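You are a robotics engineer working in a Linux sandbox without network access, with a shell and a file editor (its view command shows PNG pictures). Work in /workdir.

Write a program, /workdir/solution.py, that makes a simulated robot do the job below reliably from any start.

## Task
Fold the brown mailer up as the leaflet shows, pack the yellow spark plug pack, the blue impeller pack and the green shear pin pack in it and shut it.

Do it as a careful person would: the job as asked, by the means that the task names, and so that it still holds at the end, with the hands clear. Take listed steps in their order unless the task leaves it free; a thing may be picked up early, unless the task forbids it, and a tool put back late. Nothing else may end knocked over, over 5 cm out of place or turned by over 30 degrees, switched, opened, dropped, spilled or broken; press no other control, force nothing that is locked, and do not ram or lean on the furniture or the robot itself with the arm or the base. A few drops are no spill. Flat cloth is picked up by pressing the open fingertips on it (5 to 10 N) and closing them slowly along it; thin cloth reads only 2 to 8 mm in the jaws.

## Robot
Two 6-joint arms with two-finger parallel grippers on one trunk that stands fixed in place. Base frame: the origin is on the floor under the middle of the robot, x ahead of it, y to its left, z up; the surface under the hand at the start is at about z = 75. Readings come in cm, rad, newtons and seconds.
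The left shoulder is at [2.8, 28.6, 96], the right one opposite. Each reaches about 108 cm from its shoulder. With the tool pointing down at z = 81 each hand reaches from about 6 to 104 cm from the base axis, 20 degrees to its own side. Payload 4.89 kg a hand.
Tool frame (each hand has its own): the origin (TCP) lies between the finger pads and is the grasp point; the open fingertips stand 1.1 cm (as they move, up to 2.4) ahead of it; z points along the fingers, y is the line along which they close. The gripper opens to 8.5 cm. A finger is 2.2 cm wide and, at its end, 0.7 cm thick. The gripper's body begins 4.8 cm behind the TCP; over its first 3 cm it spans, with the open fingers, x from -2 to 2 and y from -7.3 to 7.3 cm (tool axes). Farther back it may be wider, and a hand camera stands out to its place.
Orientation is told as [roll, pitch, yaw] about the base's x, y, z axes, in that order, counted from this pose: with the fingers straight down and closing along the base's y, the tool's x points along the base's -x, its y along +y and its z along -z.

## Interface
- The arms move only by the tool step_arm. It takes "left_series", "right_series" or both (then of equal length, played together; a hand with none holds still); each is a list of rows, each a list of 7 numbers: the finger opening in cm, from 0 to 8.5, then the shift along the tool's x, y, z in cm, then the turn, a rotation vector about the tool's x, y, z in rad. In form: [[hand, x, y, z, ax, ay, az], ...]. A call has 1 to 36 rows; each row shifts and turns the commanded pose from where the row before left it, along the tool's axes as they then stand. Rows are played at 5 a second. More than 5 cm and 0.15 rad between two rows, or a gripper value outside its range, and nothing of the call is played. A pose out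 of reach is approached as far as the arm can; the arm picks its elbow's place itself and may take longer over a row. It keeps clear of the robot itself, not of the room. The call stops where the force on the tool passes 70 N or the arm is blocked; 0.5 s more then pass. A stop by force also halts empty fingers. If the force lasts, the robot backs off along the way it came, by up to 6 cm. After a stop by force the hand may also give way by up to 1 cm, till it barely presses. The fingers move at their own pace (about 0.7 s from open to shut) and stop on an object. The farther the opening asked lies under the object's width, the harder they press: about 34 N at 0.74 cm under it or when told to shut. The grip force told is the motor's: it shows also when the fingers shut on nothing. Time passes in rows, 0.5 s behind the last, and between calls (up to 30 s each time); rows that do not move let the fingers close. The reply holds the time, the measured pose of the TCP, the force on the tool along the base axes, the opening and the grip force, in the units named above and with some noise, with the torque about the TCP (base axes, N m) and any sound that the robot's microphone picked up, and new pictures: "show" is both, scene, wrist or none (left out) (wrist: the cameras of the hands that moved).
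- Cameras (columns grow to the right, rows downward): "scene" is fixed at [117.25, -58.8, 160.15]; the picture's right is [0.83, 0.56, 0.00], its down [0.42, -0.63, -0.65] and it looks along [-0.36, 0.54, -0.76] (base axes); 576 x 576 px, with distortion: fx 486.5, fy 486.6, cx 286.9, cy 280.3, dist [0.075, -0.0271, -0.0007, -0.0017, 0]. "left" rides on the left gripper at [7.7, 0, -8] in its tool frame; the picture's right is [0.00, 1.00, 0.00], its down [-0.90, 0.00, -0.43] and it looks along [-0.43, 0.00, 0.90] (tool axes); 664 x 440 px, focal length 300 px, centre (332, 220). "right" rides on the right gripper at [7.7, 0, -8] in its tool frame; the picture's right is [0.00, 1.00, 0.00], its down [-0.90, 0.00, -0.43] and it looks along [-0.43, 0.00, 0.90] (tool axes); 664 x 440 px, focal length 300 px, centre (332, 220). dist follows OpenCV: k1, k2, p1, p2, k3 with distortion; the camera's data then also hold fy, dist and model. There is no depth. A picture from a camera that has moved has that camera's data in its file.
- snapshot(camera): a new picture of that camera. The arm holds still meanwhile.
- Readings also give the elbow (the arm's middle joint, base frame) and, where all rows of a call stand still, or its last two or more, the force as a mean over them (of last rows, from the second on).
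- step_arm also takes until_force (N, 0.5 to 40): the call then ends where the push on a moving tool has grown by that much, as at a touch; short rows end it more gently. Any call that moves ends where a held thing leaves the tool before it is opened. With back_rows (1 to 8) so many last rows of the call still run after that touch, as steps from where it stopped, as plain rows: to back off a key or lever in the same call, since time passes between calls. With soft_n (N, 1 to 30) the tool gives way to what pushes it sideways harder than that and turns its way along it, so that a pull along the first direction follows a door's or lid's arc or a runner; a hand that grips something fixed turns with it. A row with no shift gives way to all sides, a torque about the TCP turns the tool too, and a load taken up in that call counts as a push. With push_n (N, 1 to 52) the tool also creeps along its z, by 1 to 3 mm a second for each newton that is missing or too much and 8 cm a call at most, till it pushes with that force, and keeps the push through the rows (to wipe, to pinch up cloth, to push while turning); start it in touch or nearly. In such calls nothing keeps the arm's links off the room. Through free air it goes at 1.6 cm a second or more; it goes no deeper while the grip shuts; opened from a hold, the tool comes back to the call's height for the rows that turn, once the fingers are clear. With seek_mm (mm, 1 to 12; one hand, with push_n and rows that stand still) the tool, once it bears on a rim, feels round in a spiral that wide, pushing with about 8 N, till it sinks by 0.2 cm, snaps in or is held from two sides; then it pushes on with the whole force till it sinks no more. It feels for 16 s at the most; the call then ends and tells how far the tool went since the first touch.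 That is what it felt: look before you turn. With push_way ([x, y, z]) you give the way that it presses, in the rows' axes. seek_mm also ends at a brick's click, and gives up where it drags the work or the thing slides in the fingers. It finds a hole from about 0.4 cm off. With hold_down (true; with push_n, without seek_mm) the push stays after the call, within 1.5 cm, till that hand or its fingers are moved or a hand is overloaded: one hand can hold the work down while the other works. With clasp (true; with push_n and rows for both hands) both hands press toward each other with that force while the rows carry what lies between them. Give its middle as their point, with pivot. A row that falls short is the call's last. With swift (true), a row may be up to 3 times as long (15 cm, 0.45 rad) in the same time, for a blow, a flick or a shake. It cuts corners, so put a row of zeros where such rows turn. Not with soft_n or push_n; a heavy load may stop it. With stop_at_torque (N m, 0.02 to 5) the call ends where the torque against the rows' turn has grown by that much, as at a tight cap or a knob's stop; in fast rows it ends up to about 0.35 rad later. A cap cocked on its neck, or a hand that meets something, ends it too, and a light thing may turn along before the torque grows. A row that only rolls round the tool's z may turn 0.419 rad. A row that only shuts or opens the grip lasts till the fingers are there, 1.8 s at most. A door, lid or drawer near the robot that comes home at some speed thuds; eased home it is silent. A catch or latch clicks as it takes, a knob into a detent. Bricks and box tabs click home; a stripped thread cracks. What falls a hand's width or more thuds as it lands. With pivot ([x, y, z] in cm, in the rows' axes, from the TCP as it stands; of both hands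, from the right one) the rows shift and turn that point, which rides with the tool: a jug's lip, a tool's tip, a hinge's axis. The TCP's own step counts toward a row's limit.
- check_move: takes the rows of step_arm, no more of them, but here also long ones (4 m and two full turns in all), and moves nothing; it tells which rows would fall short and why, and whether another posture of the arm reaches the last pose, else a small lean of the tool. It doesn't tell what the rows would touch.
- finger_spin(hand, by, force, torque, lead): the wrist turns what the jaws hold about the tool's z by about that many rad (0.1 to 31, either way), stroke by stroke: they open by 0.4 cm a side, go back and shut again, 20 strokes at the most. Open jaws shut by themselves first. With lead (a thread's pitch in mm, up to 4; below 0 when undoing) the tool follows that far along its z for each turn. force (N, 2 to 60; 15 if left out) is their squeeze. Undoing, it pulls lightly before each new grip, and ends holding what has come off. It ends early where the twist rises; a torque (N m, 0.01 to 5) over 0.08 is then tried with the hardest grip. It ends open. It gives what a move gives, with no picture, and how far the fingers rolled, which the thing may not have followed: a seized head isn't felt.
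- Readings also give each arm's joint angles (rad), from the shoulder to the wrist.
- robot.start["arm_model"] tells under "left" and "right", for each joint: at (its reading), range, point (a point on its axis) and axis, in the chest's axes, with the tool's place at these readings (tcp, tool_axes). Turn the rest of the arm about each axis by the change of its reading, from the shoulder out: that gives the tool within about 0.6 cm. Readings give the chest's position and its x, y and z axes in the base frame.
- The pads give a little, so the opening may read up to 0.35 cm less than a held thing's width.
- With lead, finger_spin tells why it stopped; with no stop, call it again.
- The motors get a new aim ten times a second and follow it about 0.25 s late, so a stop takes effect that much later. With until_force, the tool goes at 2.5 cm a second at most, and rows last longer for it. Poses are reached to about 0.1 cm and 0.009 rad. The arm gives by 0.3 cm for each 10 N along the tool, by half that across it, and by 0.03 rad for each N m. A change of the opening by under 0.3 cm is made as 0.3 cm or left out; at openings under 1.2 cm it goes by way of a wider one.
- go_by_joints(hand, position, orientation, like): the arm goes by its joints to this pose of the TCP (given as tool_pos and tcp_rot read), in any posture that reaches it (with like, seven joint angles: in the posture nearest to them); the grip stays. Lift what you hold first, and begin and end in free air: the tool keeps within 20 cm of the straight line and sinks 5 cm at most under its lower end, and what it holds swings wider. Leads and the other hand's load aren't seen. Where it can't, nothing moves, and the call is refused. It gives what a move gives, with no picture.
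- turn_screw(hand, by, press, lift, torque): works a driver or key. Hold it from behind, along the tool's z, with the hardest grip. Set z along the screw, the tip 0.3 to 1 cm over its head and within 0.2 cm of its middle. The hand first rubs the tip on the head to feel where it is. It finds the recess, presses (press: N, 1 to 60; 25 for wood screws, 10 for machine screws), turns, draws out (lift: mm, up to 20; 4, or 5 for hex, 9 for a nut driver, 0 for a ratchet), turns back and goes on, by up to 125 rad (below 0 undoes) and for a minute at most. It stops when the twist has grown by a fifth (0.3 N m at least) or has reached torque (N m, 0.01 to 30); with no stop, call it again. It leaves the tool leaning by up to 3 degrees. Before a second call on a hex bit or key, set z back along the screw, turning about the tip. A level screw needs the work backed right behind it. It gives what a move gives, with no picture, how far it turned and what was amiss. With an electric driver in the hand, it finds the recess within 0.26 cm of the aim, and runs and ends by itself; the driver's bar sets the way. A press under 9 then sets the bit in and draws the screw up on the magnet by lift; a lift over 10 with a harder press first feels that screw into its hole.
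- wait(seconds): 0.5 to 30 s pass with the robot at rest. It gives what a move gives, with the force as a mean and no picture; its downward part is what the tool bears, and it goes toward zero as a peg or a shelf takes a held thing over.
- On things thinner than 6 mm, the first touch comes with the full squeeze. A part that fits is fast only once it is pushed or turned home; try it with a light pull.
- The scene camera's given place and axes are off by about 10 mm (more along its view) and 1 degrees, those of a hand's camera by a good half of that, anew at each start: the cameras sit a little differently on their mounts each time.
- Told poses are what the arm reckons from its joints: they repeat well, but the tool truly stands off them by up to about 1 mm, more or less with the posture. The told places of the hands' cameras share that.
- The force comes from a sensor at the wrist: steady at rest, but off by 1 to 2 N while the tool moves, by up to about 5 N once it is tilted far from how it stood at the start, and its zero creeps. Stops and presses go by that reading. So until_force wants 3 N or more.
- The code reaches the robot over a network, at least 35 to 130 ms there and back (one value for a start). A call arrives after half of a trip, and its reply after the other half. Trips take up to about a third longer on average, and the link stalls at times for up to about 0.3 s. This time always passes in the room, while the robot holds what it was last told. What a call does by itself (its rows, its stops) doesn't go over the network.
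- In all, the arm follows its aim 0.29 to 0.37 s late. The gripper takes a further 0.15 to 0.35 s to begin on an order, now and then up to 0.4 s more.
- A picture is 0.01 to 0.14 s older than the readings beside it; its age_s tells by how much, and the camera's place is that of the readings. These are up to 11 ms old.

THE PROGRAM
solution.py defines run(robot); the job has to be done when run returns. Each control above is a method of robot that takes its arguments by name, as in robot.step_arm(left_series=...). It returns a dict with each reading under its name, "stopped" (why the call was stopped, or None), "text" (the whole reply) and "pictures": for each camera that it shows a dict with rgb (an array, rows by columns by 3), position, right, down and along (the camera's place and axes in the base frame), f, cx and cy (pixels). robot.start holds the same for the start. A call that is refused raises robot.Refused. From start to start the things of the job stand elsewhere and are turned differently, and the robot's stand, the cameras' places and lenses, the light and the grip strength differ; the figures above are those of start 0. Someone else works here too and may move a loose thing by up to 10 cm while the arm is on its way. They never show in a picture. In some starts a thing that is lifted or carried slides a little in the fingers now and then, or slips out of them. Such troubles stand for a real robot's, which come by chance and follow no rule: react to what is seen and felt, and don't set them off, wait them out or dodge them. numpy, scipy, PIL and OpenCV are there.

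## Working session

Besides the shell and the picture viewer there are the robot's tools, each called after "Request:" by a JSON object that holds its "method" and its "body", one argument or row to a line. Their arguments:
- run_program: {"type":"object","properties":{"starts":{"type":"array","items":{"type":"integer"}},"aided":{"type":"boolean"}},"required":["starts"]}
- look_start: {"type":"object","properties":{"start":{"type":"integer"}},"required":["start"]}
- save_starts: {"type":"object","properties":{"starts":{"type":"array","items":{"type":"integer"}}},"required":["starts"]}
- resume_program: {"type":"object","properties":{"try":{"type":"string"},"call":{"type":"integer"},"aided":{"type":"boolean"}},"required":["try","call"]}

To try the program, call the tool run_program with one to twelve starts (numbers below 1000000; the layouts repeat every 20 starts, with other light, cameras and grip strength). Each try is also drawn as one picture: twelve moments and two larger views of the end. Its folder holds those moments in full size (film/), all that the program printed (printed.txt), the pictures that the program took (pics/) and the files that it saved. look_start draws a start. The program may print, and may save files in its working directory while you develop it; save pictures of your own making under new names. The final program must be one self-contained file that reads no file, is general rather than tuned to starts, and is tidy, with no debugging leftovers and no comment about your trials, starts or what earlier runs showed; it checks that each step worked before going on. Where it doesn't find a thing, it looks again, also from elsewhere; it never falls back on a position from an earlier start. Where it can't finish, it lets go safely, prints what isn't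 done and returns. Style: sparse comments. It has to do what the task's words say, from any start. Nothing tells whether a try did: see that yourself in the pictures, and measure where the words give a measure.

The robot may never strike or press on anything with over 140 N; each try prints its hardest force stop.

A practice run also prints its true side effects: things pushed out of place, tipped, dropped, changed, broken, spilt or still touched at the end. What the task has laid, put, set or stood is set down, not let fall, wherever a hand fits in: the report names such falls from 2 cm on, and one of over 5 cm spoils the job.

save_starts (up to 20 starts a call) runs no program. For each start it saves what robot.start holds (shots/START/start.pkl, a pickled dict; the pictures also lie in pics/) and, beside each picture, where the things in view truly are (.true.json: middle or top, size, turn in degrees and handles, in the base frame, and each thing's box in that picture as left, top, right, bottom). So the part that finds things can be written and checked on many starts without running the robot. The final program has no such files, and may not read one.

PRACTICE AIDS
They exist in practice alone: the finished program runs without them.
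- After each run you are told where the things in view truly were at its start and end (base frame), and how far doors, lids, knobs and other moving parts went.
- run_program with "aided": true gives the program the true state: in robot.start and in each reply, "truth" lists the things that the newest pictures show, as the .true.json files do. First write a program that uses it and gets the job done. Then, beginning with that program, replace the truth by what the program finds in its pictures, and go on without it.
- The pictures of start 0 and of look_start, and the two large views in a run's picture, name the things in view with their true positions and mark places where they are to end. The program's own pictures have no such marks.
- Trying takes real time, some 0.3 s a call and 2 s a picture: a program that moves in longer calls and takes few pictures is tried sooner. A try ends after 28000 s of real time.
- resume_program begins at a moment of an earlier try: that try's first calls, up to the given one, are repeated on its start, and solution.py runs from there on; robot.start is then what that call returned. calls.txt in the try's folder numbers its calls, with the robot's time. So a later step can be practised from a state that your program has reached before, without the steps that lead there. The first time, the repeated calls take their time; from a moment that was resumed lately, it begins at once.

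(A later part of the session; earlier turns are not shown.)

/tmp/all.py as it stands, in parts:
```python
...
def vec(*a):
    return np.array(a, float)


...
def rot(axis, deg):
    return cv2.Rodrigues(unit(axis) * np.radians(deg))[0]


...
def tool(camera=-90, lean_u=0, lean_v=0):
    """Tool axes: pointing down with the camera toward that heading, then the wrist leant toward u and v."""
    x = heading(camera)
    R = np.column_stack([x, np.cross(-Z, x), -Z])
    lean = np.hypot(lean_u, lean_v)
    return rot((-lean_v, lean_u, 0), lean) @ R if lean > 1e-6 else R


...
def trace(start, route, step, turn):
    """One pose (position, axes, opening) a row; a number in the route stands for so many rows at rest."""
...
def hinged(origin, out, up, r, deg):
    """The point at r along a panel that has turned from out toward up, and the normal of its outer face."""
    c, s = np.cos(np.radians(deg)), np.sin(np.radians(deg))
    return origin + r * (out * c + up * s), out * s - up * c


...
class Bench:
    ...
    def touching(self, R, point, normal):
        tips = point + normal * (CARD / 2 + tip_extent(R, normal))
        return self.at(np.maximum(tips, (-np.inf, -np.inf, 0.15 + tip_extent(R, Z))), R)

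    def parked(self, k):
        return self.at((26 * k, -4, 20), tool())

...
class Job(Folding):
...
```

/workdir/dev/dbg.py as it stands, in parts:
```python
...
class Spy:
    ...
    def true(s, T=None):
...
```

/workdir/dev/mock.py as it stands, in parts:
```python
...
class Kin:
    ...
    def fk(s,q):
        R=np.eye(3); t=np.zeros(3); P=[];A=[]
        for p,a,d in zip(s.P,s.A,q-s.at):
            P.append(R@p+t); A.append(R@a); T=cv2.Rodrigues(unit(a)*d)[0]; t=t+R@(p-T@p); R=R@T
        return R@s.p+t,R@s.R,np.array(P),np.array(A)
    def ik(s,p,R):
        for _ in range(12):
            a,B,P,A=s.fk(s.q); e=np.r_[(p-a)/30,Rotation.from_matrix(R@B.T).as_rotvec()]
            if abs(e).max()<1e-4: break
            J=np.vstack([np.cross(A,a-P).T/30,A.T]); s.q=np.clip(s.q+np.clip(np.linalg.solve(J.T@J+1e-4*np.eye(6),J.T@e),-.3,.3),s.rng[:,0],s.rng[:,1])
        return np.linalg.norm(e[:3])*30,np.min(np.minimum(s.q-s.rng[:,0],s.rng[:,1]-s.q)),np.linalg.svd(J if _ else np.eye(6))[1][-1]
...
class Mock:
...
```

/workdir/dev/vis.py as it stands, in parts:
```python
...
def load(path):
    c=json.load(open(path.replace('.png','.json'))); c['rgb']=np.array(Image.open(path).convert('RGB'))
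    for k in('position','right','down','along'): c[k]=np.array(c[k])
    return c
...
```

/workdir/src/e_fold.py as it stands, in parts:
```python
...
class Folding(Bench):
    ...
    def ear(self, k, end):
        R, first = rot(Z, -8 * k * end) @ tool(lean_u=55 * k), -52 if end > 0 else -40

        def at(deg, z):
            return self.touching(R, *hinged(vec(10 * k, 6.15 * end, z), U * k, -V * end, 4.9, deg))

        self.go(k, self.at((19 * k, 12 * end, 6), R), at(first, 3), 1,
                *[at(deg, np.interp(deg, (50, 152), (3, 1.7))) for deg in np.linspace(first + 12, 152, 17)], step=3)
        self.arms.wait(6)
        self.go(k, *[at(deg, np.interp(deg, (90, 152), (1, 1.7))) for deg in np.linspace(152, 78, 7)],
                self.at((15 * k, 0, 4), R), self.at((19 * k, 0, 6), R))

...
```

```bash
cd /workdir && cat src/b_see.py
```

```text
# ---------------------------------------------------------------- the die-cut blank

def die():
    """Panels as (name, parent, point on the crease, direction away from the crease, convex outline)."""
    def mirrored(half):
        return half + [(-u, v) for u, v in half[::-1]]

    panels = [('base', None, None, None, mirrored([(10.33, -6.15), (10.33, 6.15)])),
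              ('front wall', 'base', (0, -6.15), -V, mirrored([(10.0, -6.15), (10.0, -12.42)])),
              ('back wall', 'base', (0, 6.15), V, mirrored([(10.0, 6.15), (10.0, 12.44)])),
              ('lid', 'back wall', (0, 12.44), V, mirrored([(9.2, 12.44), (9.2, 24.42)])),
              ('tuck flap', 'lid', (0, 24.42), V,
               mirrored([(8.7, 24.42), (8.7, 27.9), (8.45, 28.95), (7.75, 29.72), (6.7, 30.02)]))]
    ear = [(10.0, 6.35), (15.55, 6.35), (15.55, 10.6), (13.1, 11.97), (10.0, 12.2)]
    wing = [(9.2, 12.62), (11.7, 13.8), (13.7, 16.3), (14.5, 17.9), (14.5, 21.85), (9.2, 23.65)]
    for k, side in HAND.items():
        for name, parent, crease, outline in [
                ('front ear', 'front wall', 10.0, [(u, -v) for u, v in ear]),
                ('back ear', 'back wall', 10.0, ear),
                ('lid wing', 'lid', 9.2, wing),
                ('outer wall', 'base', 10.33, [(10.33, -6.25), (16.63, -6.25), (16.63, 6.25), (10.33, 6.25)]),
                ('wall top', side + ' outer wall', 16.63, [(16.63, -5.8), (17.3, -5.8), (17.3, 5.8), (16.63, 5.8)]),
                ('inner wall', side + ' wall top', 17.3, [(17.3, -5.78), (23.3, -5.5), (23.3, 5.5), (17.3, 5.78)])]:
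            panels.append((f'{side} {name}', parent, (k * crease, 0), k * U, [(k * u, v) for u, v in outline]))
    return panels


class Shape:
    """Convex prisms; each has corners, points on its top, and samples along its edges with the edges' directions."""

    def __init__(self, prisms, spacing, coarse):
        self.corners, self.inner, self.samples, self.tangents = [], [], [], []
        for outline, low, high in prisms:
            faces = [np.array([(u, v, z) for u, v in outline], float) for z in (low, high)]
            edges = [(a, b) for face in faces for a, b in zip(face, np.roll(face, 1, 0))]
            if high - low > 1:
                edges += list(zip(*faces))
            points, ways = [], []
            for a, b in edges:
                n = max(1, int(np.linalg.norm(b - a) / spacing))
                points += [a + (b - a) * (i + 0.5) / n for i in range(n)]
                ways += [unit(b - a)] * n
            us, vs = (np.linspace(a, b, 2 * int((b - a) / coarse) + 3)[1::2]
                      for a, b in zip(np.min(outline, 0), np.max(outline, 0)))
            self.inner.append(np.array([(u, v, high) for u in us for v in vs
                                        if cv2.pointPolygonTest(np.float32(outline), (u, v), False) > 0]))
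            self.corners.append(np.vstack(faces))
            self.samples.append(np.array(points))
            self.tangents.append(np.array(ways))

    def posed(self, parts, state):
        return [points @ R.T + origin for points, (R, origin) in zip(parts, self.frames(state))]


class Mailer(Shape):
    PANELS = die()
    HINGES = [panel[0] for panel in PANELS[1:]]

    def __init__(self):
        super().__init__([(panel[4], -CARD / 2, CARD / 2) for panel in self.PANELS], 0.6, 3.5)

    def frames(self, state):
        frames = {}
        for name, parent, crease, out, _ in self.PANELS:
            if parent is None:
                frames[name] = (rot(Z, state['yaw']) @ rot(-V, state['roll']),
                                vec(state['x'], state['y'], TABLE + CARD / 2 + state['z']))
            else:
                R, origin = frames[parent]
                turn, point = rot((out[1], -out[0], 0), state[name]), vec(*crease, 0)
                frames[name] = R @ turn, origin + R @ (point - turn @ point)
        return list(frames.values())

    @staticmethod
    def contrast(view):
        return view.red - view.blue - 0.12, view.card, view.table, view.likeness


class Pack(Shape):
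    def __init__(self, name, length, width, height, colour):
        self.name, self.length, self.width, self.height, self.colour = name, length, width, height, colour
        outline = [(a * length / 2, b * width / 2) for a, b in ((1, 1), (-1, 1), (-1, -1), (1, -1))]
        super().__init__([(outline, 0, height)], 0.4, 0.9)

    @staticmethod
    def frames(state):
        return [(rot(Z, state['yaw']), vec(state['x'], state['y'], TABLE + state['z']))]

    def contrast(self, view):
        coloured = morph(self.colour(view.red, view.blue) & (view.light > 22), cv2.MORPH_OPEN, 2)
        body = morph(coloured, cv2.MORPH_CLOSE, 11)
        band = view.light < 0.62 * cv2.morphologyEx(view.light, cv2.MORPH_CLOSE, np.ones((13, 13), np.uint8))
        ground = morph((view.card | view.table) & ~band, cv2.MORPH_OPEN, 3) & ~body
        tone = cv2.GaussianBlur(0.5 - ground.astype(np.float32), (0, 0), 1.0)
        return tone, morph(body, cv2.MORPH_DILATE, 25) & ~ground, ground, body - np.float32(1) * ground


MAILER = Mailer()
GREEN = Pack('green shear pin pack', 7.0, 4.2, 2.0, lambda red, blue: (red < -0.3) & (blue < -0.15))
YELLOW = Pack('yellow spark plug pack', 9.0, 2.6, 2.4, lambda red, blue: (red > 0) & (blue < -0.65 - 1.5 * red))
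BLUE = Pack('blue impeller pack', 5.6, 5.4, 2.6, lambda red, blue: (red < -0.35) & (blue > 0.3))


# ---------------------------------------------------------------- pictures

HALO = 0.6  # pixels by which blur widens a bright outline
GRID = np.stack(np.meshgrid(np.arange(0.0, 130), np.arange(-100.0, 100), [TABLE], indexing='ij'), -1)[:, :, 0]


def morph(mask, operation, size):
    return cv2.morphologyEx(mask.view(np.uint8), operation, np.ones((size, size), np.uint8)) > 0


def sample(image, pixels, smooth=False):
    if image.dtype == bool:
        image = image.view(np.uint8)
    pixels = pixels.astype(np.float32).reshape(len(pixels), -1, 2)
    return cv2.remap(image, pixels, None, cv2.INTER_LINEAR if smooth else cv2.INTER_NEAREST)


class View:
    """A picture, its colours balanced on the table top and sorted into card and table.

    mount corrects the camera's told place and axes; a state may add to it under the keys (camera, 0..5).
    """

    def __init__(self, camera, picture, mount):
        self.camera, self.lens, self.mount, self.contrasts = camera, picture, mount, {}
        self.axes = np.array([picture['right'], picture['down'], picture['along']], float)
        self.position = np.array(picture['position'], float)
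        rgb = cv2.GaussianBlur(picture['rgb'].astype(np.float32), (0, 0), 0.7) + 3
        self.size = rgb.shape[:2]
        red, blue = np.log(rgb[..., 0] / rgb[..., 1]), np.log(rgb[..., 2] / rgb[..., 1])
        top = (abs(red + 0.25) < 0.16) & (abs(blue - 0.05) < 0.14) & (rgb[..., 1] > 70)
        if top.mean() > 0.02:
            rgb *= np.exp([-0.22 - np.median(red[top]), 0, 0.06 - np.median(blue[top])]).astype(np.float32)
        self.red, self.blue = np.log(rgb[..., 0] / rgb[..., 1]), np.log(rgb[..., 2] / rgb[..., 1])
        self.light = rgb[..., 1]
        self.table = (abs(self.red + 0.24) < 0.17) & (abs(self.blue - 0.07) < 0.15) & (self.light > 25)
        self.card = ((self.red > 0.1) & (self.red < 0.75) & (self.blue < -0.15) & (self.blue > -0.5 - 1.2 * self.red)
                     & (rgb[..., 0] - rgb[..., 2] > 16))
        self.likeness = self.card - np.float32(2) * self.table

    def against(self, free):
        """Takes brown for the mailer only in front of free table, since board and floor are brown too."""
        row, column = np.indices(self.size)
        rays = np.dstack([column - self.lens['cx'], row - self.lens['cy'], np.full(self.size, self.lens['f'])]) @ self.axes
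        ground = self.position + rays * (TABLE - self.position[2]) / np.minimum(rays[..., 2:], -1)
        self.likeness[self.card & (sample(morph(free, cv2.MORPH_ERODE, 3), (ground - GRID[0, 0])[..., 1::-1]) == 0)] = 0
        return self

    def contrast(self, shape):
        """Images of: a tone that is positive on the shape, its inside, its background, and the likeness to it."""
        if shape not in self.contrasts:
            self.contrasts[shape] = shape.contrast(self)
        return self.contrasts[shape]

    def project(self, points, state):
        mount, lens = self.mount + [state.get((self.camera, i), 0.0) for i in range(6)], self.lens
        p = (points - self.position) @ (Rotation.from_rotvec(np.radians(mount[3:])).as_matrix() @ self.axes).T
        p += mount[:3]
        depth = np.maximum(p[..., 2], 1.0)
        x, y = p[..., 0] / depth, p[..., 1] / depth
        if lens.get('dist') is not None:
            k1, k2, p1, p2, k3 = lens['dist']
            r2 = np.minimum(x * x + y * y, 1.0)
            radial = 1 + r2 * (k1 + r2 * (k2 + r2 * k3))
            x, y = (x * radial + 2 * p1 * x * y + p2 * (r2 + 2 * x * x),
                    y * radial + p1 * (r2 + 2 * y * y) + 2 * p2 * x * y)
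        return np.stack([lens['cx'] + lens['f'] * x, lens['cy'] + lens.get('fy', lens['f']) * y], -1) - 0.5

    def silhouette(self, shape, state, scale=1):
        mask = np.zeros((self.size[0] * scale, self.size[1] * scale), np.uint8)
        for corners in shape.posed(shape.corners, state):
            pixels = np.clip((self.project(corners, state) + 0.5) * scale - 0.5, -4000, 4000)
            cv2.fillConvexPoly(mask, cv2.convexHull(np.round(pixels * 16).astype(np.int32)), 1, shift=4)
        return mask


def outline_offsets(view, shape, state, reach):
    """The samples on the shape's silhouette, their outward normals, and how far out the seen outline lies."""
    points = np.vstack(shape.posed(shape.samples, state))
    pixels = view.project(points, state)
    ahead = [p + 0.1 * t for p, t in zip(shape.samples, shape.tangents)]
    along = view.project(np.vstack(shape.posed(ahead, state)), state) - pixels
    normals = along[:, ::-1] * (1, -1) / (np.linalg.norm(along, axis=1, keepdims=True) + 1e-9)
    mask = view.silhouette(shape, state, 3)
    probes = pixels[:, None] + normals[:, None] * vec(-4, -2, -0.7, 0.7, 2, 4)[:, None]
    covered = sample(mask, (probes + 0.5) * 3 - 0.5) > 0
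    flip = covered[:, 3]
    normals[flip], covered[flip] = -normals[flip], covered[flip, ::-1]
    framed = np.all((pixels > 4) & (pixels < np.array(view.size[::-1]) - 5), 1)
    index = np.flatnonzero(framed & covered[:, 1] & covered[:, 2] & ~covered[:, 3:].any(1)
                           & ((points - view.position) @ view.axes[2] > 5))
    if not len(index):
        return index, normals[index], np.zeros(0), np.zeros(0, bool)
    steps = np.arange(-reach - 3, reach + 5.0)
    probes = pixels[index, None] + normals[index, None] * steps[:, None]
    tone, inner, outer, _ = view.contrast(shape)
    tone, inner, outer = sample(tone, probes, True), sample(inner, probes) > 0, sample(outer, probes) > 0
    a, b = tone[:, 3:-4], tone[:, 4:-3]
    crossing = (a > 0) & (b <= 0) & (inner[:, 1:-6] | inner[:, :-7]) & (outer[:, 6:-1] | outer[:, 7:])
    offsets = np.where(crossing, steps[3:-4] + a / np.maximum(a - b, 1e-6) - HALO, np.inf)
    offsets = offsets[np.arange(len(index)), abs(offsets).argmin(1)]
    # where the outside is seen just inside the outline, or the outline is found, the sample tells something
    telling = np.isfinite(offsets) | outer[:, reach]
    return index, normals[index], offsets, telling


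def fit(views, shape, state, spread, reaches=(24, 16, 10, 6, 4, 3, 3)):
    """Moves the entries of state that spread names till the shape's outline lies on the pictures.

    Returns the new state, and the count and share of outline samples that agree with it.
    """
    names, state = list(spread), dict(state)
    prior, sigma = np.array([state.get(n, 0.0) for n in names]), np.array([spread[n] for n in names], float)
    values = prior.copy()
    for reach in reaches:
        state.update(zip(names, values))
        H, g, agree, told = np.diag(sigma ** -2), (prior - values) / sigma ** 2, 0, 0
        points = np.vstack(shape.posed(shape.samples, state))
        trials = [{**state, n: state[n] + 0.02} for n in names]
        moved = [points if isinstance(n, tuple) else np.vstack(shape.posed(shape.samples, t))
                 for n, t in zip(names, trials)]
        for view in views:
            index, normals, offsets, telling = outline_offsets(view, shape, state, reach)
            agree, told = agree + np.sum(abs(offsets) < 2), told + telling.sum()
            found = np.isfinite(offsets)
            if found.sum() < 3:
                continue
            index, normals, offsets = index[found], normals[found], offsets[found]
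            here = view.project(points[index], state)
            J = np.stack([np.sum((view.project(p[index], t) - here) * normals, 1) / 0.02
                          for p, t in zip(moved, trials)], 1)
            noise = max(1.0, reach / 3)
            weights = 1 / (1 + (offsets / noise) ** 2) / noise ** 2 / max(1.0, len(index) / 50)
            H += J.T @ (J * weights[:, None])
            g += J.T @ (weights * offsets)
        values = values + np.linalg.solve(H, g)
    state.update(zip(names, values))
    return state, agree, agree / max(told, 1)


def search(views, shape, state, reach, step, yaws):
    """For each yaw the place within reach that lays the shape best on its colour; the best of them first."""
    local = np.vstack(shape.posed(shape.inner, {**state, 'x': 0, 'y': 0, 'yaw': 0}))
    shifts = np.arange(-reach, reach + step / 2, step)
    places = np.array([(state['x'] + a, state['y'] + b, 0) for a in shifts for b in shifts])
    found = []
    for yaw in yaws:
        points = places[:, None] + local @ rot(Z, yaw).T
        scores = sum(sample(view.contrast(shape)[3], view.project(points, state)).mean(1) for view in views)
        x, y, _ = places[scores >= scores.max() - 0.02].mean(0) if reach < 6 else places[scores.argmax()]
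        found.append((scores.max(), {**state, 'x': x, 'y': y, 'yaw': yaw}))
    return [state for _, state in sorted(found, key=lambda entry: -entry[0])]


def find(views, shape, state, reach, step, yaws, spread):
    """Searches coarsely, then finely, and fits; returns the best result of fit."""
    results = []
    for rough in search(views, shape, state, reach, step, yaws)[:4]:
        close = search(views, shape, rough, 1.5 * step, step / 4, rough['yaw'] + np.arange(-6, 7, 3))[0]
        results.append(fit(views, shape, close, spread))
    return max(results, key=lambda result: result[1] * result[2])


def choose(views, state, options):
    """The mailer's state with that option whose silhouette covers most card and least table.

    What the pictures cannot tell apart is settled by the nearness to the given state.
    """
    def score(option):
        trial = {**state, **option}
        covered = sum(np.sign(view.likeness[view.silhouette(MAILER, trial) > 0]).sum() for view in views)
        return covered - 2 * sum(abs(value - state[name]) for name, value in option.items())

    return {**state, **max(options, key=score)}
```

```bash
cd /workdir && cat dev/mock.py dev/dbg.py dev/ed.py dev/l.sh dev/lg.sh dev/res.py dev/mk_all.sh mk.sh
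```

```text
"""Offline stand-in: kinematics with joint limits, painted pictures of the belief."""
import sys, pickle, json, traceback, inspect
src=''.join(open(f'src/{n}').read() for n in sorted(__import__('os').listdir('src')))
exec(compile(src,'all.py','exec')); open('/tmp/all.py','w').write(src)
np.set_printoptions(precision=2, suppress=True, linewidth=200)
exec('def true_pose'+open('dev/vt.py').read().split('def true_pose')[1].split('def mounts')[0])
M=MAILER
def flat(x,y,yaw): return dict(x=x,y=y,yaw=yaw,z=0,roll=0,**{h:0.0 for h in M.HINGES})
class Kin:
    def __init__(s,m):
        i=[0,1,3,4,5,6]; s.at=np.array(m['at'])[i]; s.rng=np.array(m['range'])[i]; s.P=np.array(m['point'])[i]+(0,0,96); s.A=np.array(m['axis'])[i]
        s.p=np.array(m['tcp'])+(0,0,96); s.R=np.array(m['tool_axes']).T; s.q=s.at.copy(); s.rng[2,1]=2.78
    def fk(s,q):
        R=np.eye(3); t=np.zeros(3); P=[];A=[]
        for p,a,d in zip(s.P,s.A,q-s.at):
            P.append(R@p+t); A.append(R@a); T=cv2.Rodrigues(unit(a)*d)[0]; t=t+R@(p-T@p); R=R@T
        return R@s.p+t,R@s.R,np.array(P),np.array(A)
    def ik(s,p,R):
        for _ in range(12):
            a,B,P,A=s.fk(s.q); e=np.r_[(p-a)/30,Rotation.from_matrix(R@B.T).as_rotvec()]
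            if abs(e).max()<1e-4: break
            J=np.vstack([np.cross(A,a-P).T/30,A.T]); s.q=np.clip(s.q+np.clip(np.linalg.solve(J.T@J+1e-4*np.eye(6),J.T@e),-.3,.3),s.rng[:,0],s.rng[:,1])
        return np.linalg.norm(e[:3])*30,np.min(np.minimum(s.q-s.rng[:,0],s.rng[:,1]-s.q)),np.linalg.svd(J if _ else np.eye(6))[1][-1]
def where():
    return '>'.join(f.function+':'+str(f.lineno) for f in inspect.stack(0)[::-1] if f.filename=='all.py' and f.function not in('run','attempt','go','move'))
class Mock:
    class Refused(Exception): pass
    def __init__(s,n,verbose=False):
        s.start,th=start(n); s.true=true_pose(th); s.kin={h:Kin(s.start['arm_model'][h]) for h in HAND.values()}; s.t=0; s.verbose=verbose
        s.pose={h:[np.array(s.start[h+'_tool_pos']),Rotation.from_euler('xyz',s.start[h+'_tcp_rot']).as_matrix()@np.diag([-1.,1,-1]),8.5] for h in s.kin}
        s.packs={p:dict(x=t['centre'][0],y=t['centre'][1],z=BOARD,yaw=t['yaw']) for p in SLOTS for t in th if t['name']==p.name}
        b=[t for t in th if 'board' in t['name'] or 'tray' in t['name']]; s.board=Pack('b',15,26,.9,None); s.bs=dict(x=b[0]['centre'][0],y=b[0]['centre'][1],z=0,yaw=b[0]['yaw']) if b else dict(x=84,y=14,z=0,yaw=90)
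        s.edge=dict(zip(range(20),(35,73,77,69,73,73,87,87,85,79,69,65,78,77,69,61,72,70,82,77)))[n]; s.over=(-99,''); s.prised=False; s.held=None; s.log=[]; s.calls=0; s.shots=0; s.warned=set()
    def reply(s,text=''):
        r={'stopped':None,'text':text,'time':s.t}; w=where()
        for h,(p,R,g) in s.pose.items():
            tip=p+R[:,2]*tip_length(g); F=np.zeros(3)
            if 'press' in w and tip[2]-1.1*abs(R[2,0])<75.35: F[2]=30*(75.35-tip[2]+1.1*abs(R[2,0]))
            if 'prise' in w: F=s.job.axes@V*-24*max(0,s.job.local(tip)[1]+13.52)*(abs(s.job.local(tip)[1]+13)<2); s.prised=True
            if g<0.1 and any(k in w for k in('clasp','wings','tuck_flap','square_back')): g=0.32
            if g<0.1 and ('lock' in w and 'square' not in w): g=0.93
            if g<0.1 and s.job.holder and HAND[s.job.holder]==h: g=0.32
            if h=='right':
                if s.held and g>s.held.width:
                    s.packs[s.held].update(z=CARD); s.held=None
                for pk,st in s.packs.items():
                    if not s.held and 1<g<pk.width and np.linalg.norm(tip-vec(st['x'],st['y'],TABLE+st['z']+.6))<1: s.held=pk
                if s.held:
                    g=s.held.width-0.1; s.packs[s.held]=dict(x=tip[0],y=tip[1],z=tip[2]-TABLE-.6,yaw=np.degrees(np.arctan2(R[1,0],R[0,0])))
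            r.update({h+'_tool_pos':p,h+'_tcp_rot':Rotation.from_matrix(R@np.diag([-1.,1,-1])).as_euler('xyz'),h+'_contact_force':F,h+'_finger_gap':g})
        if 'lock' in w: r['text']+='heard: click'
        return r
    def step_arm(s,**k):
        s.calls+=1; s.last='0.3' if 'lock' in where() and len(list(k.values())[0])<8 and s.job.arms.gap(1)+s.job.arms.gap(-1)>0.9 else ''
        n=0; w=where(); paths={}
        for h in s.kin:
            rs=k.get(h+'_series')
            if rs is None: continue
            json.dumps(rs); n=len(rs); assert 1<=n<=36; paths[h]=[]
            for r in rs:
                assert np.linalg.norm(r[1:4])<=5 and np.linalg.norm(r[4:])<=0.15 and 0<=r[0]<=8.5,r
                p,R,_=s.pose[h]; s.pose[h]=[p+R@r[1:4],R@Rotation.from_rotvec(r[4:]).as_matrix(),r[0]]; paths[h].append(s.pose[h])
                q0=s.kin[h].q.copy(); e,m,sv=s.kin[h].ik(*s.pose[h][:2]); dq=abs(s.kin[h].q-q0).max()
                if h=='left': s.over=max([s.over]+[(round(P[1]-s.edge),w[:12]) for P in s.kin[h].fk(s.kin[h].q)[2][3:] if P[2]<118])
                if (e>0.05 or m<0.04 or dq>0.42) and (w.split(':')[0],h) not in s.warned:
                    s.warned.add((w.split(':')[0],h)); print(f'   !! {w} {h} err {e:.2f} margin {m:.2f} dq {dq:.2f} q {s.kin[h].q} p {s.pose[h][0]}')
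        s.t+=0.2*n+0.7; s.log.append((w,paths,dict(s.job.state),{h:(list(s.pose[h]),s.kin[h].q.copy()) for h in s.kin}))
        if s.verbose: print(f'{s.calls} t={s.t:.0f} {w} n={n}',*[f'{h[0]} {s.kin[h].q}' for h in paths])
        return s.reply()
    def check_move(s,**k):
        import copy
        for h in s.kin:
            kin=copy.deepcopy(s.kin[h]); a=s.pose[h]
            for r in k.get(h+'_series') or []:
                b=(a[0]+a[1]@r[1:4],a[1]@Rotation.from_rotvec(r[4:]).as_matrix(),0)
                for c in trace(a,[b],4,.14):
                    e,m,_=kin.ik(*c[:2])
                    if e>.05 or m<.01: return {'text':h+' hand would fall short'}
                a=b
        return {'text':'fine'}
    def wait(s,seconds): s.t+=seconds+0.2; return s.reply()
    def snapshot(s,camera):
        s.shots+=1
        if camera=='scene': return {'pictures':{camera:s.start['pictures']['scene']}}
        p,R,_=s.pose[camera]; w=where()
        pic=dict(position=p+R@(7.7,0,-8),right=R@(0,1,0),down=R@unit((-.9,0,-.43)),along=R@unit((-.43,0,.9)),f=300,cx=332,cy=220,rgb=np.zeros((440,664,3),np.uint8))
        pic['rgb'][:]=(125,160,170); v=View(camera,pic,np.zeros(6)); st=dict(s.true if 'survey' in w else s.job.state)
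        if s.prised and st['front wall']<9: st['front wall']=16
        if 'tilt' in w:
            f=[f for f in inspect.stack(0) if f.function=='tilt'][0].frame.f_locals; st.update(f['options'][-1])
        if s.job.free is not None and 'survey' not in w: s.job.arms.mounts[camera][:]=0
        pic['rgb'][v.silhouette(s.board,s.bs)>0]=(205,170,120)
        pic['rgb'][v.silhouette(MAILER,st)>0]=(200,160,115)
        for pk,c in ((GREEN,(50,150,70)),(YELLOW,(230,190,30)),(BLUE,(50,100,190))):
            if (vec(s.packs[pk]['x'],s.packs[pk]['y'],TABLE)-v.position)@v.axes[2]>5: pic['rgb'][v.silhouette(pk,s.packs[pk])>0]=c
        return {'pictures':{camera:pic}}
def play(n,verbose=False):
    r=Mock(n,verbose); job=r.job=Job(r); job.survey(); print(n,'start',np.array([job.state[k] for k in('x','y','yaw')]))
    for name,step in job.steps():
        if 'pack' in name: r.packs.update({p:dict(st,x=job.point((u,.35,0))[0],y=job.point((u,.35,0))[1]) for p,u in ((GREEN,-5.7),(YELLOW,6.5)) for st in [r.packs[p]] if st['z']==CARD})
        try: step()
        except Trouble as t: print('   TROUBLE',name,t,[f'{f.name}:{f.lineno}' for f in traceback.extract_tb(t.__traceback__)][1:])
        if verbose or len(sys.argv)==2 or name.endswith(('ready','back wall')): print(f'{name} t={r.t:.0f} calls={r.calls} shots={r.shots}',np.array([job.state[k] for k in('x','y','yaw')]))
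    job.withdraw(); print('over',r.over,'place',np.array(job.place))
    pickle.dump(r.log,open(f'/tmp/mock{n}.pkl','wb'))
    return r
if __name__=='__main__':
    for n in sys.argv[1:]:
        if n!='-v': play(int(n),'-v' in sys.argv)


# ---- development only
import inspect, pickle, base64, time as _time
np.set_printoptions(precision=2, suppress=True, linewidth=220)
RESUME = None; LAST = None; TRIES = 2; FIX = True
LOG = []; FITS = []; LOOKS = []
_fit = fit
def fit(*a, **k):
    r = _fit(*a, **k); FITS.append((int(r[1]), round(float(r[2]), 2))); return r
def say(*a, loud=False):
    LOG.append(' '.join(map(str, a)))
    if loud: print(*a)
def short(n):
    return n.replace('left ', 'L').replace('right ', 'R').replace(' wall', '').replace('lid wing', 'wing').replace('tuck ', '').replace(' ear', 'E').replace('wall ', '')
class Spy:
    def __init__(s, robot, n=0):
        s.r, s.n, s.Refused, s.start, s.seen, s.truth, s.job, s.t = robot, n, robot.Refused, robot.start, {}, {}, None, 0
        s.take(robot.start); s.shown = {}
    def take(s, r):
        t = r.get('truth') or []; t = t['things'] if isinstance(t, dict) else t
        s.seen = {x['name'].replace('brown mailer ', ''): x for x in t}; s.truth.update(s.seen); s.t = r.get('time', s.t)
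    def true(s, T=None):
        T = T or s.seen; A = []; P = []; Y = []
        for n, (q, d) in {'brown mailer': ((0, 0), 0), 'back wall': ((0, 6.15), 0), 'front wall': ((0, -6.15), 180), 'left outer wall': ((-10.33, 0), -90), 'right outer wall': ((10.33, 0), 90)}.items():
            t = T.get(n)
            if t is None: continue
            A.append(q); P.append((t.get('pivot') or t['centre'])[:2])
            if 'axis' in t: Y.append(heading(np.degrees(np.arctan2(t['axis'][1], t['axis'][0])) + d))
        st = {h: T[h]['now'] for h in Mailer.HINGES if h in T}
        if Y:
            y = np.mean(Y, 0); yaw = np.degrees(np.arctan2(y[1], y[0])); c = np.mean(np.array(P) - np.array(A) @ rot(Z, yaw)[:2, :2].T, 0)
            st.update(x=c[0], y=c[1], yaw=yaw)
        return st
    def __getattr__(s, name):
        def call(**k):
            w = '>'.join(f.function for f in inspect.stack(0)[::-1] if f.function not in ('run', 'attempt', 'go', 'move', 'call', '<module>', '<listcomp>', 'view', 'both') and f.filename == __file__)
            s.n += 1
            try: r = getattr(s.r, name)(**k)
            except s.Refused as e:
                say(s.n, w, 'REFUSED', e, loud=True); raise
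            if name == 'check_move':
                say(s.n, w, 'check', r['text'][:300]); return r
            s.take(r)
            if name == 'snapshot':
                s.views.append(dict(s.seen)); return r
            old, s.job.arms.reply = s.job.arms.reply, r; out = []
            for h in HAND:
                F = s.job.force(h)
                if HAND[h] + '_series' in k or np.linalg.norm(F) > 4: out.append(f"{HAND[h][0].upper()}{s.job.tips(h)}F{np.round(F).astype(int)}g{s.job.arms.gap(h):.2f}".replace('  ', ' '))
            s.job.arms.reply = old; st = s.true(); ch = {h: v for h, v in st.items() if abs(v - s.shown.get(h, 0)) > (0.12 if h in 'xy' else 0.7 if h == 'yaw' else 1.4)}; s.shown.update(ch)
            ex = [l[:200] for l in r['text'].split('\n') if not l.startswith(('time', 'left_', 'right_', 'chest', 'stopped', 'stops so', 'left joints', 'right joints'))]
            say(s.n, f'{s.t:.0f}s', w, *out, '|', *[f'{short(h)}={v:.1f}' if h in ('x', 'y', 'yaw') else f'{short(h)}={v:.0f}' for h, v in ch.items()], (r["stopped"] or "")[:190], *ex)
            return r
        return call
    views = []
class Debug(Job):
    def look(self, hands, doubts=()):
        prior = dict(self.state); del FITS[:]; spy = self.robot; del spy.views[:]; failed = None; views = []; view = self.arms.view
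        self.arms.view = lambda c: views.append(view(c)) or views[-1]
        try: super().look(hands, doubts)
        except Trouble as t: failed = t
        del self.arms.view
        T = {}; [T.update(v) for v in spy.views]; st = spy.true(T) if T else {}
        err = {h: self.state[h] - v for h, v in st.items()}
        e = {short(h): round(float(v), 2 if h in 'xy' else 1) for h, v in err.items() if h in ('x', 'y', 'yaw') or abs(v) > 4}
        bad = failed or any(abs(v) > (0.5 if h in 'xy' else 2.5 if h == 'yaw' else 12 if any(h in o[0] for o in doubts) else 999) for h, v in err.items())
        say('   look', spy.n, 'BAD' if bad else '', failed or '', FITS, e, loud=bool(bad))
        LOOKS.append(dict(n=spy.n, hands=hands, doubts=doubts, prior=prior, true=st, got=dict(self.state), mounts={c: m.copy() for c, m in self.arms.mounts.items()}))
        if bad and FIX and 'x' in st: self.state.update(st)
        elif failed: raise failed
        return views
    def spot(self, pack, views, near, reach):
        del FITS[:]; r = super().spot(pack, views, near, reach); t = self.robot.seen.get(pack.name) or self.robot.truth.get(pack.name)
        say('   spot', self.robot.n, pack.name[:5], FITS, r and t and vec(r['x'] - t['centre'][0], r['y'] - t['centre'][1], r['z'] + TABLE - t['foot_top_z'][0], wrap(r['yaw'] - t['yaw'], 180)),
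            t and ('true', self.local(np.array(t['centre'])), wrap(t['yaw'] - self.state['yaw'], 180).__round__(), t['tilt']))
        return r
    def belief(self):
        return dict(state=self.state, doubts=self.doubts, packs={p.name: v for p, v in self.packs.items()}, free=self.free, place=self.place, holder=self.holder, mounts=self.arms.mounts, aim=self.arms.aim, n=self.robot.n)
def run(robot):
    b = RESUME and robot.start["time"] > 0 and pickle.loads(base64.b64decode(RESUME)); spy = Spy(robot, b['n'] if b else 0); job = spy.job = Debug(spy); steps = job.steps(); B = {}
    try:
        if b:
            job.state, job.doubts, job.free, job.place, job.holder, job.arms.mounts, job.arms.aim = (b[k] for k in ('state', 'doubts', 'free', 'place', 'holder', 'mounts', 'aim'))
            job.packs = {p: b['packs'][p.name] for p in SLOTS}; first = b['step']
        else:
            job.survey(); first = 0; st = spy.true(spy.truth)
            say('survey', FITS[-3:], vec(*[job.state[k] - st.get(k, 0) for k in ('x', 'y', 'yaw')]), job.arms.mounts['left'], job.arms.mounts['right'], loud=True)
        steps = STEPS(job) if 'STEPS' in globals() else steps
        for i, (name, step) in list(enumerate(steps))[first:LAST]:
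            B[i] = pickle.loads(pickle.dumps({**job.belief(), 'step': i})); say('==', i, name, 'after call', spy.n, f't={spy.t:.0f}', loud=True)
            for tries in range(TRIES):
                try:
                    if tries: job.withdraw(); job.look([1, -1], job.doubts)
                    step(); break
                except (Trouble, robot.Refused) as t: say('TROUBLE', t, loud=True)
            else: break
        else: B[i + 1] = {**job.belief(), 'step': i + 1}
        say('end', {short(h): round(v, 1) for h, v in spy.true(spy.truth).items()}, loud=True)
    except Exception:
        import traceback; say(traceback.format_exc(), loud=True)
    finally:
        open('log.txt', 'w').write('\n'.join(LOG) + '\n'); pickle.dump((B, LOOKS), open('belief.pkl', 'wb'))
class Ed:
    def __init__(s,p): s.p='/workdir/src/'+p; s.s=open(s.p).read()
    def __call__(s,a,b):
        assert s.s.count(a)==1,(a,s.s.count(a)); s.s=s.s.replace(a,b); open(s.p,'w').write(s.s)
    def between(s,a,b,new):
        i=s.s.index(a); j=s.s.index(b,i); s.s=s.s[:i]+new+s.s[j:]; open(s.p,'w').write(s.s)
#!/bin/sh
# l.sh run pattern from to [width]
n=$(grep -n "$2" /workdir/runs/$1/log.txt | head -1 | cut -d: -f1)
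/workdir/dev/lg.sh $1 $((n+$3)) $((n+$4)) 400 | sed -E 's/stopped in row ([0-9]+) \((.)[a-z]+ hand\): (.{24})[^;]*(; the commanded pose is now the measured one)?/STOP \1 \2 \3/; s/pack>//; s/approach/app/; s/array//; s/.true., //; s/hardest press.*//; s/check every row is in reach/ok/' | cut -c1-${5:-170}
#!/bin/sh
# lg.sh run first last
sed -n "$2,$3p" /workdir/runs/$1*/log.txt | grep -v 'look>look' | sed -E 's/\[ +/[/g; s/ +/ /g; s/\. / /g; s/ \]/]/g; s/front_wall|back_wall>|side_wall/~/; s/g0.00//g; s/F\[-?[01] -?[01] -?[01]\]//g' | cut -c1-${4:-230}
import sys,pickle,base64,glob
d=glob.glob(f'/workdir/runs/{sys.argv[1]}*')[0]; b=pickle.load(open(d+'/belief.pkl','rb'))[0][int(sys.argv[2])]
open('/workdir/dev/opt.py','w').write(f"RESUME = {base64.b64encode(pickle.dumps(b))!r}\n"+''.join(a+'\n' for a in sys.argv[3:])); print(d,'call',b['n'])
cd /workdir; (python3 dev/mock.py 1 2 3 4 5 6 7 8 9 10 > /tmp/m1.txt 2>&1 &  python3 dev/mock.py 11 12 13 14 15 16 17 18 19 > /tmp/m2.txt 2>&1; wait); cat /tmp/m1.txt /tmp/m2.txt | sed -E 's/ t=[0-9]+ calls=[0-9]+ shots=[0-9]+//; s/raising the back wall/fold/; s/setting the box ready/shut/' | tr '\n' ' ' | sed -E 's/ ([0-9]+ start|!!|TROUBLE)/\n\1/g; s/\.[0-9]+//g' | cut -c1-200
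#!/bin/sh
# mk.sh [dev pieces...] : builds solution.py
cd /workdir && cat src/*.py "$@" > solution.py && python3 -m py_compile solution.py && rm -rf __pycache__
```

```bash
cd /workdir && cat > /tmp/fa.py <<'EOF'
import sys
sys.argv=['x']
exec(open('dev/mock.py').read().split("if __name__")[0])
r=Mock(8); job=r.job=Job(r)
kin0=r.kin['right']
import copy
def low(poses):
    kin=copy.deepcopy(kin0); a=(*kin.fk(kin.q)[:2],0); out=[]
    for c in trace(a,[job.parked(1)]+poses[:1],3,.1): kin.ik(*c[:2])
    for c in trace(poses[0],poses[1:],3,.1):
        kin.ik(*c[:2]); P=kin.fk(kin.q)[2]; out.append(P[3:])
    out=np.array(out); i=out[:,0,2].argmin(); return out[i]
print(kin0.P, kin0.A)
for y in (18,):
  for yaw in (-108,-99,-90,-82):
    job.state.update(x=53,y=y,yaw=yaw)
    for lean,tw in ((55,8),(55,0),(48,8),(48,0),(42,8)):
        s=''
        for end in (-1,1):
            R=rot(Z,-tw*end)@tool(lean_u=lean)
            at=lambda deg,z: job.touching(R,*hinged(vec(10,6.15*end,z),U,-V*end,4.9,deg))
            P=low([at(-45,3),at(0,3),at(50,3),at(152,1.7),at(90,1)])
            s+=f' {P[0]} {P[1][2]:.0f}'
        print(y,yaw,lean,tw,s)
EOF
python3 /tmp/fa.py; grep -h "leant" runs/053*/log.txt | cut -c1-330 | head -12
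```

```text
[[  6.   -42.    96.  ]
 [  1.13 -29.09  96.  ]
 [ 15.37 -37.72 137.24]
 [ 50.37 -24.52 125.52]
 [ 45.89 -12.63 125.52]
 [ 55.25  -9.11 115.52]] [[ 0.    0.    1.  ]
 [-0.35  0.94  0.  ]
 [-0.35  0.94  0.  ]
 [ 0.35 -0.94  0.  ]
 [-0.94 -0.35 -0.  ]
 [ 0.   -0.   -1.  ]]
18 -108 55 8  [ 41.56 -28.    85.42] 85 [ 40.12 -26.52  83.93] 84
18 -108 55 0  [ 40.   -26.94  84.45] 84 [ 41.73 -27.69  84.61] 85
18 -108 48 8  [ 41.97 -26.36  88.7 ] 89 [ 40.67 -25.12  87.29] 87
18 -108 48 0  [ 40.45 -25.41  87.81] 88 [ 42.2  -26.15  87.96] 88
18 -108 42 8  [ 42.5  -24.7   91.26] 91 [ 41.38 -23.68  89.99] 90
18 -99 55 8  [ 45.82 -24.64  87.01] 87 [ 43.21 -28.14  84.81] 85
18 -99 55 0  [ 43.   -28.48  85.7 ] 86 [ 45.01 -28.82  85.88] 86
18 -99 48 8  [ 45.67 -25.12  90.18] 90 [ 43.69 -26.58  88.16] 88
18 -99 48 0  [ 43.42 -26.83  88.96] 89 [ 45.44 -27.16  89.12] 89
18 -99 42 8  [ 45.64 -25.59  92.53] 93 [ 44.32 -24.99  90.79] 91
18 -90 55 8  [ 48.85 -25.12  89.  ] 89 [ 46.69 -28.94  86.13] 86
18 -90 55 0  [ 46.73 -25.17  87.33] 87 [ 50.12 -27.13  87.63] 88
18 -90 48 8  [ 49.06 -23.31  91.83] 92 [ 47.12 -27.27  89.35] 89
18 -90 48 0  [ 46.95 -25.44  90.46] 90 [ 49.12 -27.4   90.6 ] 91
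18 -90 42 8  [ 49.26 -25.74  93.99] 94 [ 47.65 -25.58  91.83] 92
18 -82 55 8  [ 52.06 -24.86  91.09] 91 [ 52.37 -24.64  87.64] 88
18 -82 55 0  [ 49.57 -25.42  89.14] 89 [ 54.57 -24.6   89.36] 89
18 -82 48 8  [ 52.07 -23.09  93.46] 93 [ 50.51 -27.24  90.66] 91
18 -82 48 0  [ 49.78 -23.6   91.94] 92 [ 52.76 -26.96  92.11] 92
18 -82 42 8  [ 52.44 -23.32  95.34] 95 [ 50.9  -25.51  92.94] 93
92 174s ears>ear R[ 6.2 -2.66 2.16]F[ 2 0 -2]g0.00 | RfrontE=148  the right forearm leant on something, up to 30 N
93 181s ears>ear>wait |  the right forearm leant on something, up to 32 N hardest press of base, trunk or arm so far: 32 N
94 184s ears>ear R[19.02 -0.15 5.57]F[ 0 -1 -2]g0.00 | back=80 RfrontE=87  the right forearm leant on something, up to 63 N hardest press of base, trunk or arm so far: 62 N
95 189s ears>ear R[6.21 2.63 2.31]F[ 1 -1 -2]g0.00 | back=84 RbackE=148  the right forearm leant on something, up to 37 N hardest press of base, trunk or arm so far: 62 N
96 196s ears>ear>wait | back=82  the right forearm leant on something, up to 37 N hardest press of base, trunk or arm so far: 62 N
97 199s ears>ear R[19.05 0.04 5.42]F[ 0 0 -2]g0.00 | back=79 RbackE=87  the right forearm leant on something, up to 61 N hardest press of base, trunk or arm so far: 62 N
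87 174s ears>ear R[6.18 2.79 2.01]F[-1 -2 1]g0.00 | back=83 RbackE=150  the right forearm leant on something, up to 24 N
88 181s ears>ear>wait | back=80  the right forearm leant on something, up to 24 N
89 184s ears>ear R[18.88 0.04 5.98]F[-3 -1 1]g0.00 | RbackE=88  the right forearm leant on something, up to 32 N hardest press of base, trunk or arm so far: 31 N
116 158s back_wall R[ 6.02 26.41 0.91]F[-1 1 0]g0.00 | yaw=-105.4  the right forearm leant on something, up to 20 N
117 160s back_wall>lower L[-4.61 -6.21 2.83]F[-2 -1 1]g0.32 | front=96 back=2 lid=2 Louter=1  the right forearm leant on something, up to 21 N
118 161s back_wall>release>set_gap L[-4.56 -6.18 2.98]F[-1 -1 1]g3.48 | front=84 y=37.1  the right forearm leant on something, up to 20 N
```

```bash
cd /workdir && cp -r src src_053 && python3 - <<'EOF'
import sys; sys.path.insert(0,'dev'); from ed import Ed
s=open('dev/mock.py').read()
s=s.replace("                if (e>0.05 or m<0.04","""                P=s.kin[h].fk(s.kin[h].q)[2]; key=h[0]+w.split(':')[0][:6]
                if P[3][2]<s.low.get(key,(89,))[0]: s.low[key]=(round(P[3][2],1),round(P[3][0]),round(P[3][1]))
                if (e>0.05 or m<0.04""").replace("s.over=(-99,'');","s.over=(-99,''); s.low={};").replace("'place',np.array(job.place))","'place',np.array(job.place),'board',round(r.bs['x']),round(r.bs['y']),r.low)")
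open('dev/mock.py','w').write(s)
e=Ed('e_fold.py')
e("tool(lean_u=55 * k), -52","tool(lean_u=47 * k), -52")
EOF
(python3 dev/mock.py 6 7 8 > /tmp/a.txt & python3 dev/mock.py 9 18 2 > /tmp/b.txt; wait); cat /tmp/a.txt /tmp/b.txt | cut -c1-250
```

```text
6 start [ 57.81  31.93 -63.94]
raising the back wall t=131 calls=52 shots=17 [  55.01   43.98 -107.84]
setting the box ready t=407 calls=179 shots=48 [  62.     28.   -106.03]
over (-2, 'side_wall:84') place [  54.     38.   -107.84] board 58 0 {'rback_w': (np.float64(83.8), 71, -5), 'rears': (np.float64(87.1), 47, -4)}
7 start [ 47.68  26.07 -92.29]
raising the back wall t=128 calls=52 shots=17 [ 53.02  29.98 -99.05]
setting the box ready t=406 calls=180 shots=49 [  61.01   14.   -106.  ]
over (-9, 'side_wall:84') place [ 54.    30.   -99.05] board 46 -8 {'rback_w': (np.float64(85.2), 71, -16), 'rears': (np.float64(87.8), 48, -14)}
8 start [  52.8    30.86 -103.33]
raising the back wall t=127 calls=52 shots=17 [  58.01   29.99 -106.26]
setting the box ready t=404 calls=179 shots=48 [  61.99   22.   -106.05]
over (-7, 'side_wall:84') place [  53.     30.   -106.23] board 56 -8 {'rback_w': (np.float64(84.6), 72, -18), 'rears': (np.float64(87.4), 44, -14)}
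9 start [ 45.91  22.88 -76.66]
raising the back wall t=128 calls=52 shots=17 [ 52.03  25.99 -94.26]
setting the box ready t=403 calls=179 shots=48 [  61.01   14.   -105.98]
over (-5, 'side_wall:84') place [ 53.    26.   -94.26] board 48 -11 {'rback_w': (np.float64(86.1), 72, -19), 'rears': (np.float64(88.5), 48, -19)}
18 start [  47.99   20.01 -105.14]
raising the back wall t=129 calls=52 shots=17 [ 52.02  24.99 -90.01]
setting the box ready t=407 calls=179 shots=48 [  61.01   14.   -105.98]
over (-9, 'side_wall:84') place [ 53.  25. -90.] board 50 -14 {'rback_w': (np.float64(86.7), 73, -18)}
2 start [ 46.3   17.69 -73.72]
raising the back wall t=129 calls=52 shots=17 [ 52.02  19.99 -90.01]
setting the box ready t=404 calls=179 shots=48 [  61.01   14.   -105.98]
over (-8, 'side_wall:84') place [ 53.  20. -90.] board 51 -17 {'rback_w': (np.float64(87.4), 72, -23)}
```

```bash
cd /workdir && for r in 26 27 28; do echo $r; grep "leant" runs/053_start$r/log.txt | sed -E 's/hardest.*//; s/the right forearm leant on something,//' | cut -c1-150; done; python3 - <<'EOF'
import json,glob
for n in (6,7,8):
    f=glob.glob(f'shots/{n}/**/*scene*.true.json',recursive=True)[0]
    t=json.load(open(f)); t=t['things'] if isinstance(t,dict) else t
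    print(n,[(x['name'][:10],[round(a) for a in x['centre']],x.get('size'),x.get('yaw')) for x in t if 'pack' in x['name'] or 'board' in x['name']])
EOF
```

```text
26
92 174s ears>ear R[ 6.2 -2.66 2.16]F[ 2 0 -2]g0.00 | RfrontE=148   up to 30 N
93 181s ears>ear>wait |   up to 32 N 
94 184s ears>ear R[19.02 -0.15 5.57]F[ 0 -1 -2]g0.00 | back=80 RfrontE=87   up to 63 N 
95 189s ears>ear R[6.21 2.63 2.31]F[ 1 -1 -2]g0.00 | back=84 RbackE=148   up to 37 N 
96 196s ears>ear>wait | back=82   up to 37 N 
97 199s ears>ear R[19.05 0.04 5.42]F[ 0 0 -2]g0.00 | back=79 RbackE=87   up to 61 N 
27
87 174s ears>ear R[6.18 2.79 2.01]F[-1 -2 1]g0.00 | back=83 RbackE=150   up to 24 N
88 181s ears>ear>wait | back=80   up to 24 N
89 184s ears>ear R[18.88 0.04 5.98]F[-3 -1 1]g0.00 | RbackE=88   up to 32 N 
28
116 158s back_wall R[ 6.02 26.41 0.91]F[-1 1 0]g0.00 | yaw=-105.4   up to 20 N
117 160s back_wall>lower L[-4.61 -6.21 2.83]F[-2 -1 1]g0.32 | front=96 back=2 lid=2 Louter=1   up to 21 N
118 161s back_wall>release>set_gap L[-4.56 -6.18 2.98]F[-1 -1 1]g3.48 | front=84 y=37.1   up to 20 N
119 162s back_wall>release L[-7.01 -6.22 9.5 ]F[-1 -1 1]g3.48 |   up to 21 N
120 166s back_wall>press L[-4.05 -1.45 0.56]F[-1 -1 6]g0.00 | back=6 lid=5 yaw=-104.5   up to 19 N
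121 168s back_wall>press L[-4.08 -1.43 0.33]F[ 1 1 19]g0.00 |   up to 18 N
122 169s back_wall>press L[-4.08 -1.43 0.31]F[ 1 -2 27]g0.00 |   up to 15 N
123 176s back_wall R[ 6.15 24.7  5.09]F[-2 1 0]g0.00 L[-4.11 -1.41 0.31]F[ 0 -2 27]g0.00 | back=27 lid=0   up to 14 N
151 243s ears>ear R[6.22 2.68 1.78]F[-1 0 0]g0.00 | back=84 RbackE=146   up to 29 N
152 249s ears>ear>wait | back=79   up to 29 N
153 252s ears>ear R[18.97 -0.  5.81]F[-2 1 0]g0.00 | RbackE=86   up to 26 N
6 [('yellow spa', [50, 1, 77], [9.0, 2.6, 2.4], 81.0), ('blue impel', [56, 0, 77], [5.6, 5.4, 2.6], 81.0), ('green shea', [64, -2, 77], [7.0, 4.2, 2.0], 81.0), ('spares boa', [58, 0, 75], [15.0, 26.0, 0.9], 81.0)]
7 [('yellow spa', [54, -8, 77], [9.0, 2.6, 2.4], -86.0), ('blue impel', [47, -8, 77], [5.6, 5.4, 2.6], -86.0), ('green shea', [39, -8, 77], [7.0, 4.2, 2.0], -86.0), ('spares boa', [46, -8, 75], [15.0, 26.0, 0.9], -86.0)]
8 [('yellow spa', [65, -8, 77], [9.0, 2.6, 2.4], -90.0), ('blue impel', [58, -8, 77], [5.6, 5.4, 2.6], -90.0), ('green shea', [50, -8, 77], [7.0, 4.2, 2.0], -90.0), ('spares boa', [56, -8, 75], [15.0, 26.0, 0.9], -90.0)]
```

```bash
cd /workdir && cat > /tmp/fb.py <<'EOF'
exec(open('/tmp/fa.py').read().split("print(kin0.P")[0])
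for x,y,yaw in ((58,37,-106),(55,44,-108),(53,30,-99),(52,26,-94),(52,20,-90),(52,8,-90)):
    job.state.update(x=x,y=y,yaw=yaw); s=''
    for lean,tw in ((55,0),(55,10),(55,20),(50,0),(50,15)):
        R=rot(Z,tw)@tool(lean_u=lean)
        P=low([job.at((16,24,10),R),job.at((10.7,26.2,.8),R),job.at((6,26.2,.8),R)])
        s+=f' {P[0].round(1)}'
    print(y,yaw,s)
EOF
python3 /tmp/fb.py; dev/l.sh 053_start28 "== 1" 0 14 | cut -c1-150
```

```text
37 -106  [ 73.8 -11.6  84.3] [ 76.4 -12.6  85.5] [ 79.1 -12.9  87.2] [ 73.9 -10.4  86.8] [ 77.7 -11.6  88.6]
44 -108  [71.4 -5.  83.9] [74.  -6.2 84.7] [76.6 -6.8 86.1] [71.5 -4.  86.3] [75.2 -5.4 87.8]
30 -99  [ 71.4 -16.3  85.3] [ 74.  -16.9  86.9] [ 77.  -16.6  89.1] [ 71.5 -15.1  87.7] [ 75.5 -15.6  90.1]
26 -94  [ 72.1 -18.4  86.2] [ 74.9 -18.6  88.2] [ 78.1 -17.9  90.6] [ 72.2 -17.2  88.6] [ 76.4 -17.1  91.3]
20 -90  [ 72.6 -22.6  87.5] [ 75.7 -22.3  89.8] [ 79.4 -21.4  92.3] [ 72.8 -21.3  89.7] [ 77.4 -20.7  92.7]
8 -90  [ 69.9 -33.6  89.4] [ 73.6 -33.3  91.9] [ 77.8 -32.3  94.1] [ 70.2 -32.3  91.3] [ 75.4 -31.6  94.4]
== 1 raising the back wall after call 103 t=139
104 142s ~grip L[-16.03 -6.3 13.96]g4.01 | 
 look 106 [(209, 0.98)] {'x': -0.06, 'y': 0.04, 'yaw': -0.1}
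107 144s ~grip L[-6.82 -6.28 9.99]g4.01 | 
108 146s ~grip>clasp L[-4.55 -6.12 2.99]F[-1 -1 2]g4.01 | 
109 148s ~grip>clasp>set_gap L[-4.5 -6.11 2.81]g0.29 | front=90 
110 149s ~slide L[-4.47 -6.19 2.83]F[-1 -1 2]g0.29 | x=50.0 y=37.0 
111 150s back_wall R[25.93 -3.98 19.82] | yaw=-106.3 
 look 113 [(158, 0.92)] {'x': 0.04, 'y': -0.1, 'yaw': 0.3}
114 153s ~tilt L[-5.21 -6.13 5.19]F[-1 -2 1]g0.29 | front=88 Louter=3 x=50.2 y=37.2 
116 158s back_wall R[6.02 26.41 0.91] | yaw=-105.4 the right forearm leant on something, up to 20 N
117 160s ~lower L[-4.61 -6.21 2.83]F[-2 -1 1]g0.32 | front=96 back=2 lid=2 Louter=1 the right forearm leant on something, up to 21 N
118 161s ~release>set_gap L[-4.56 -6.18 2.98]g3.48 | front=84 y=37.1 the right forearm leant on something, up to 20 N
```

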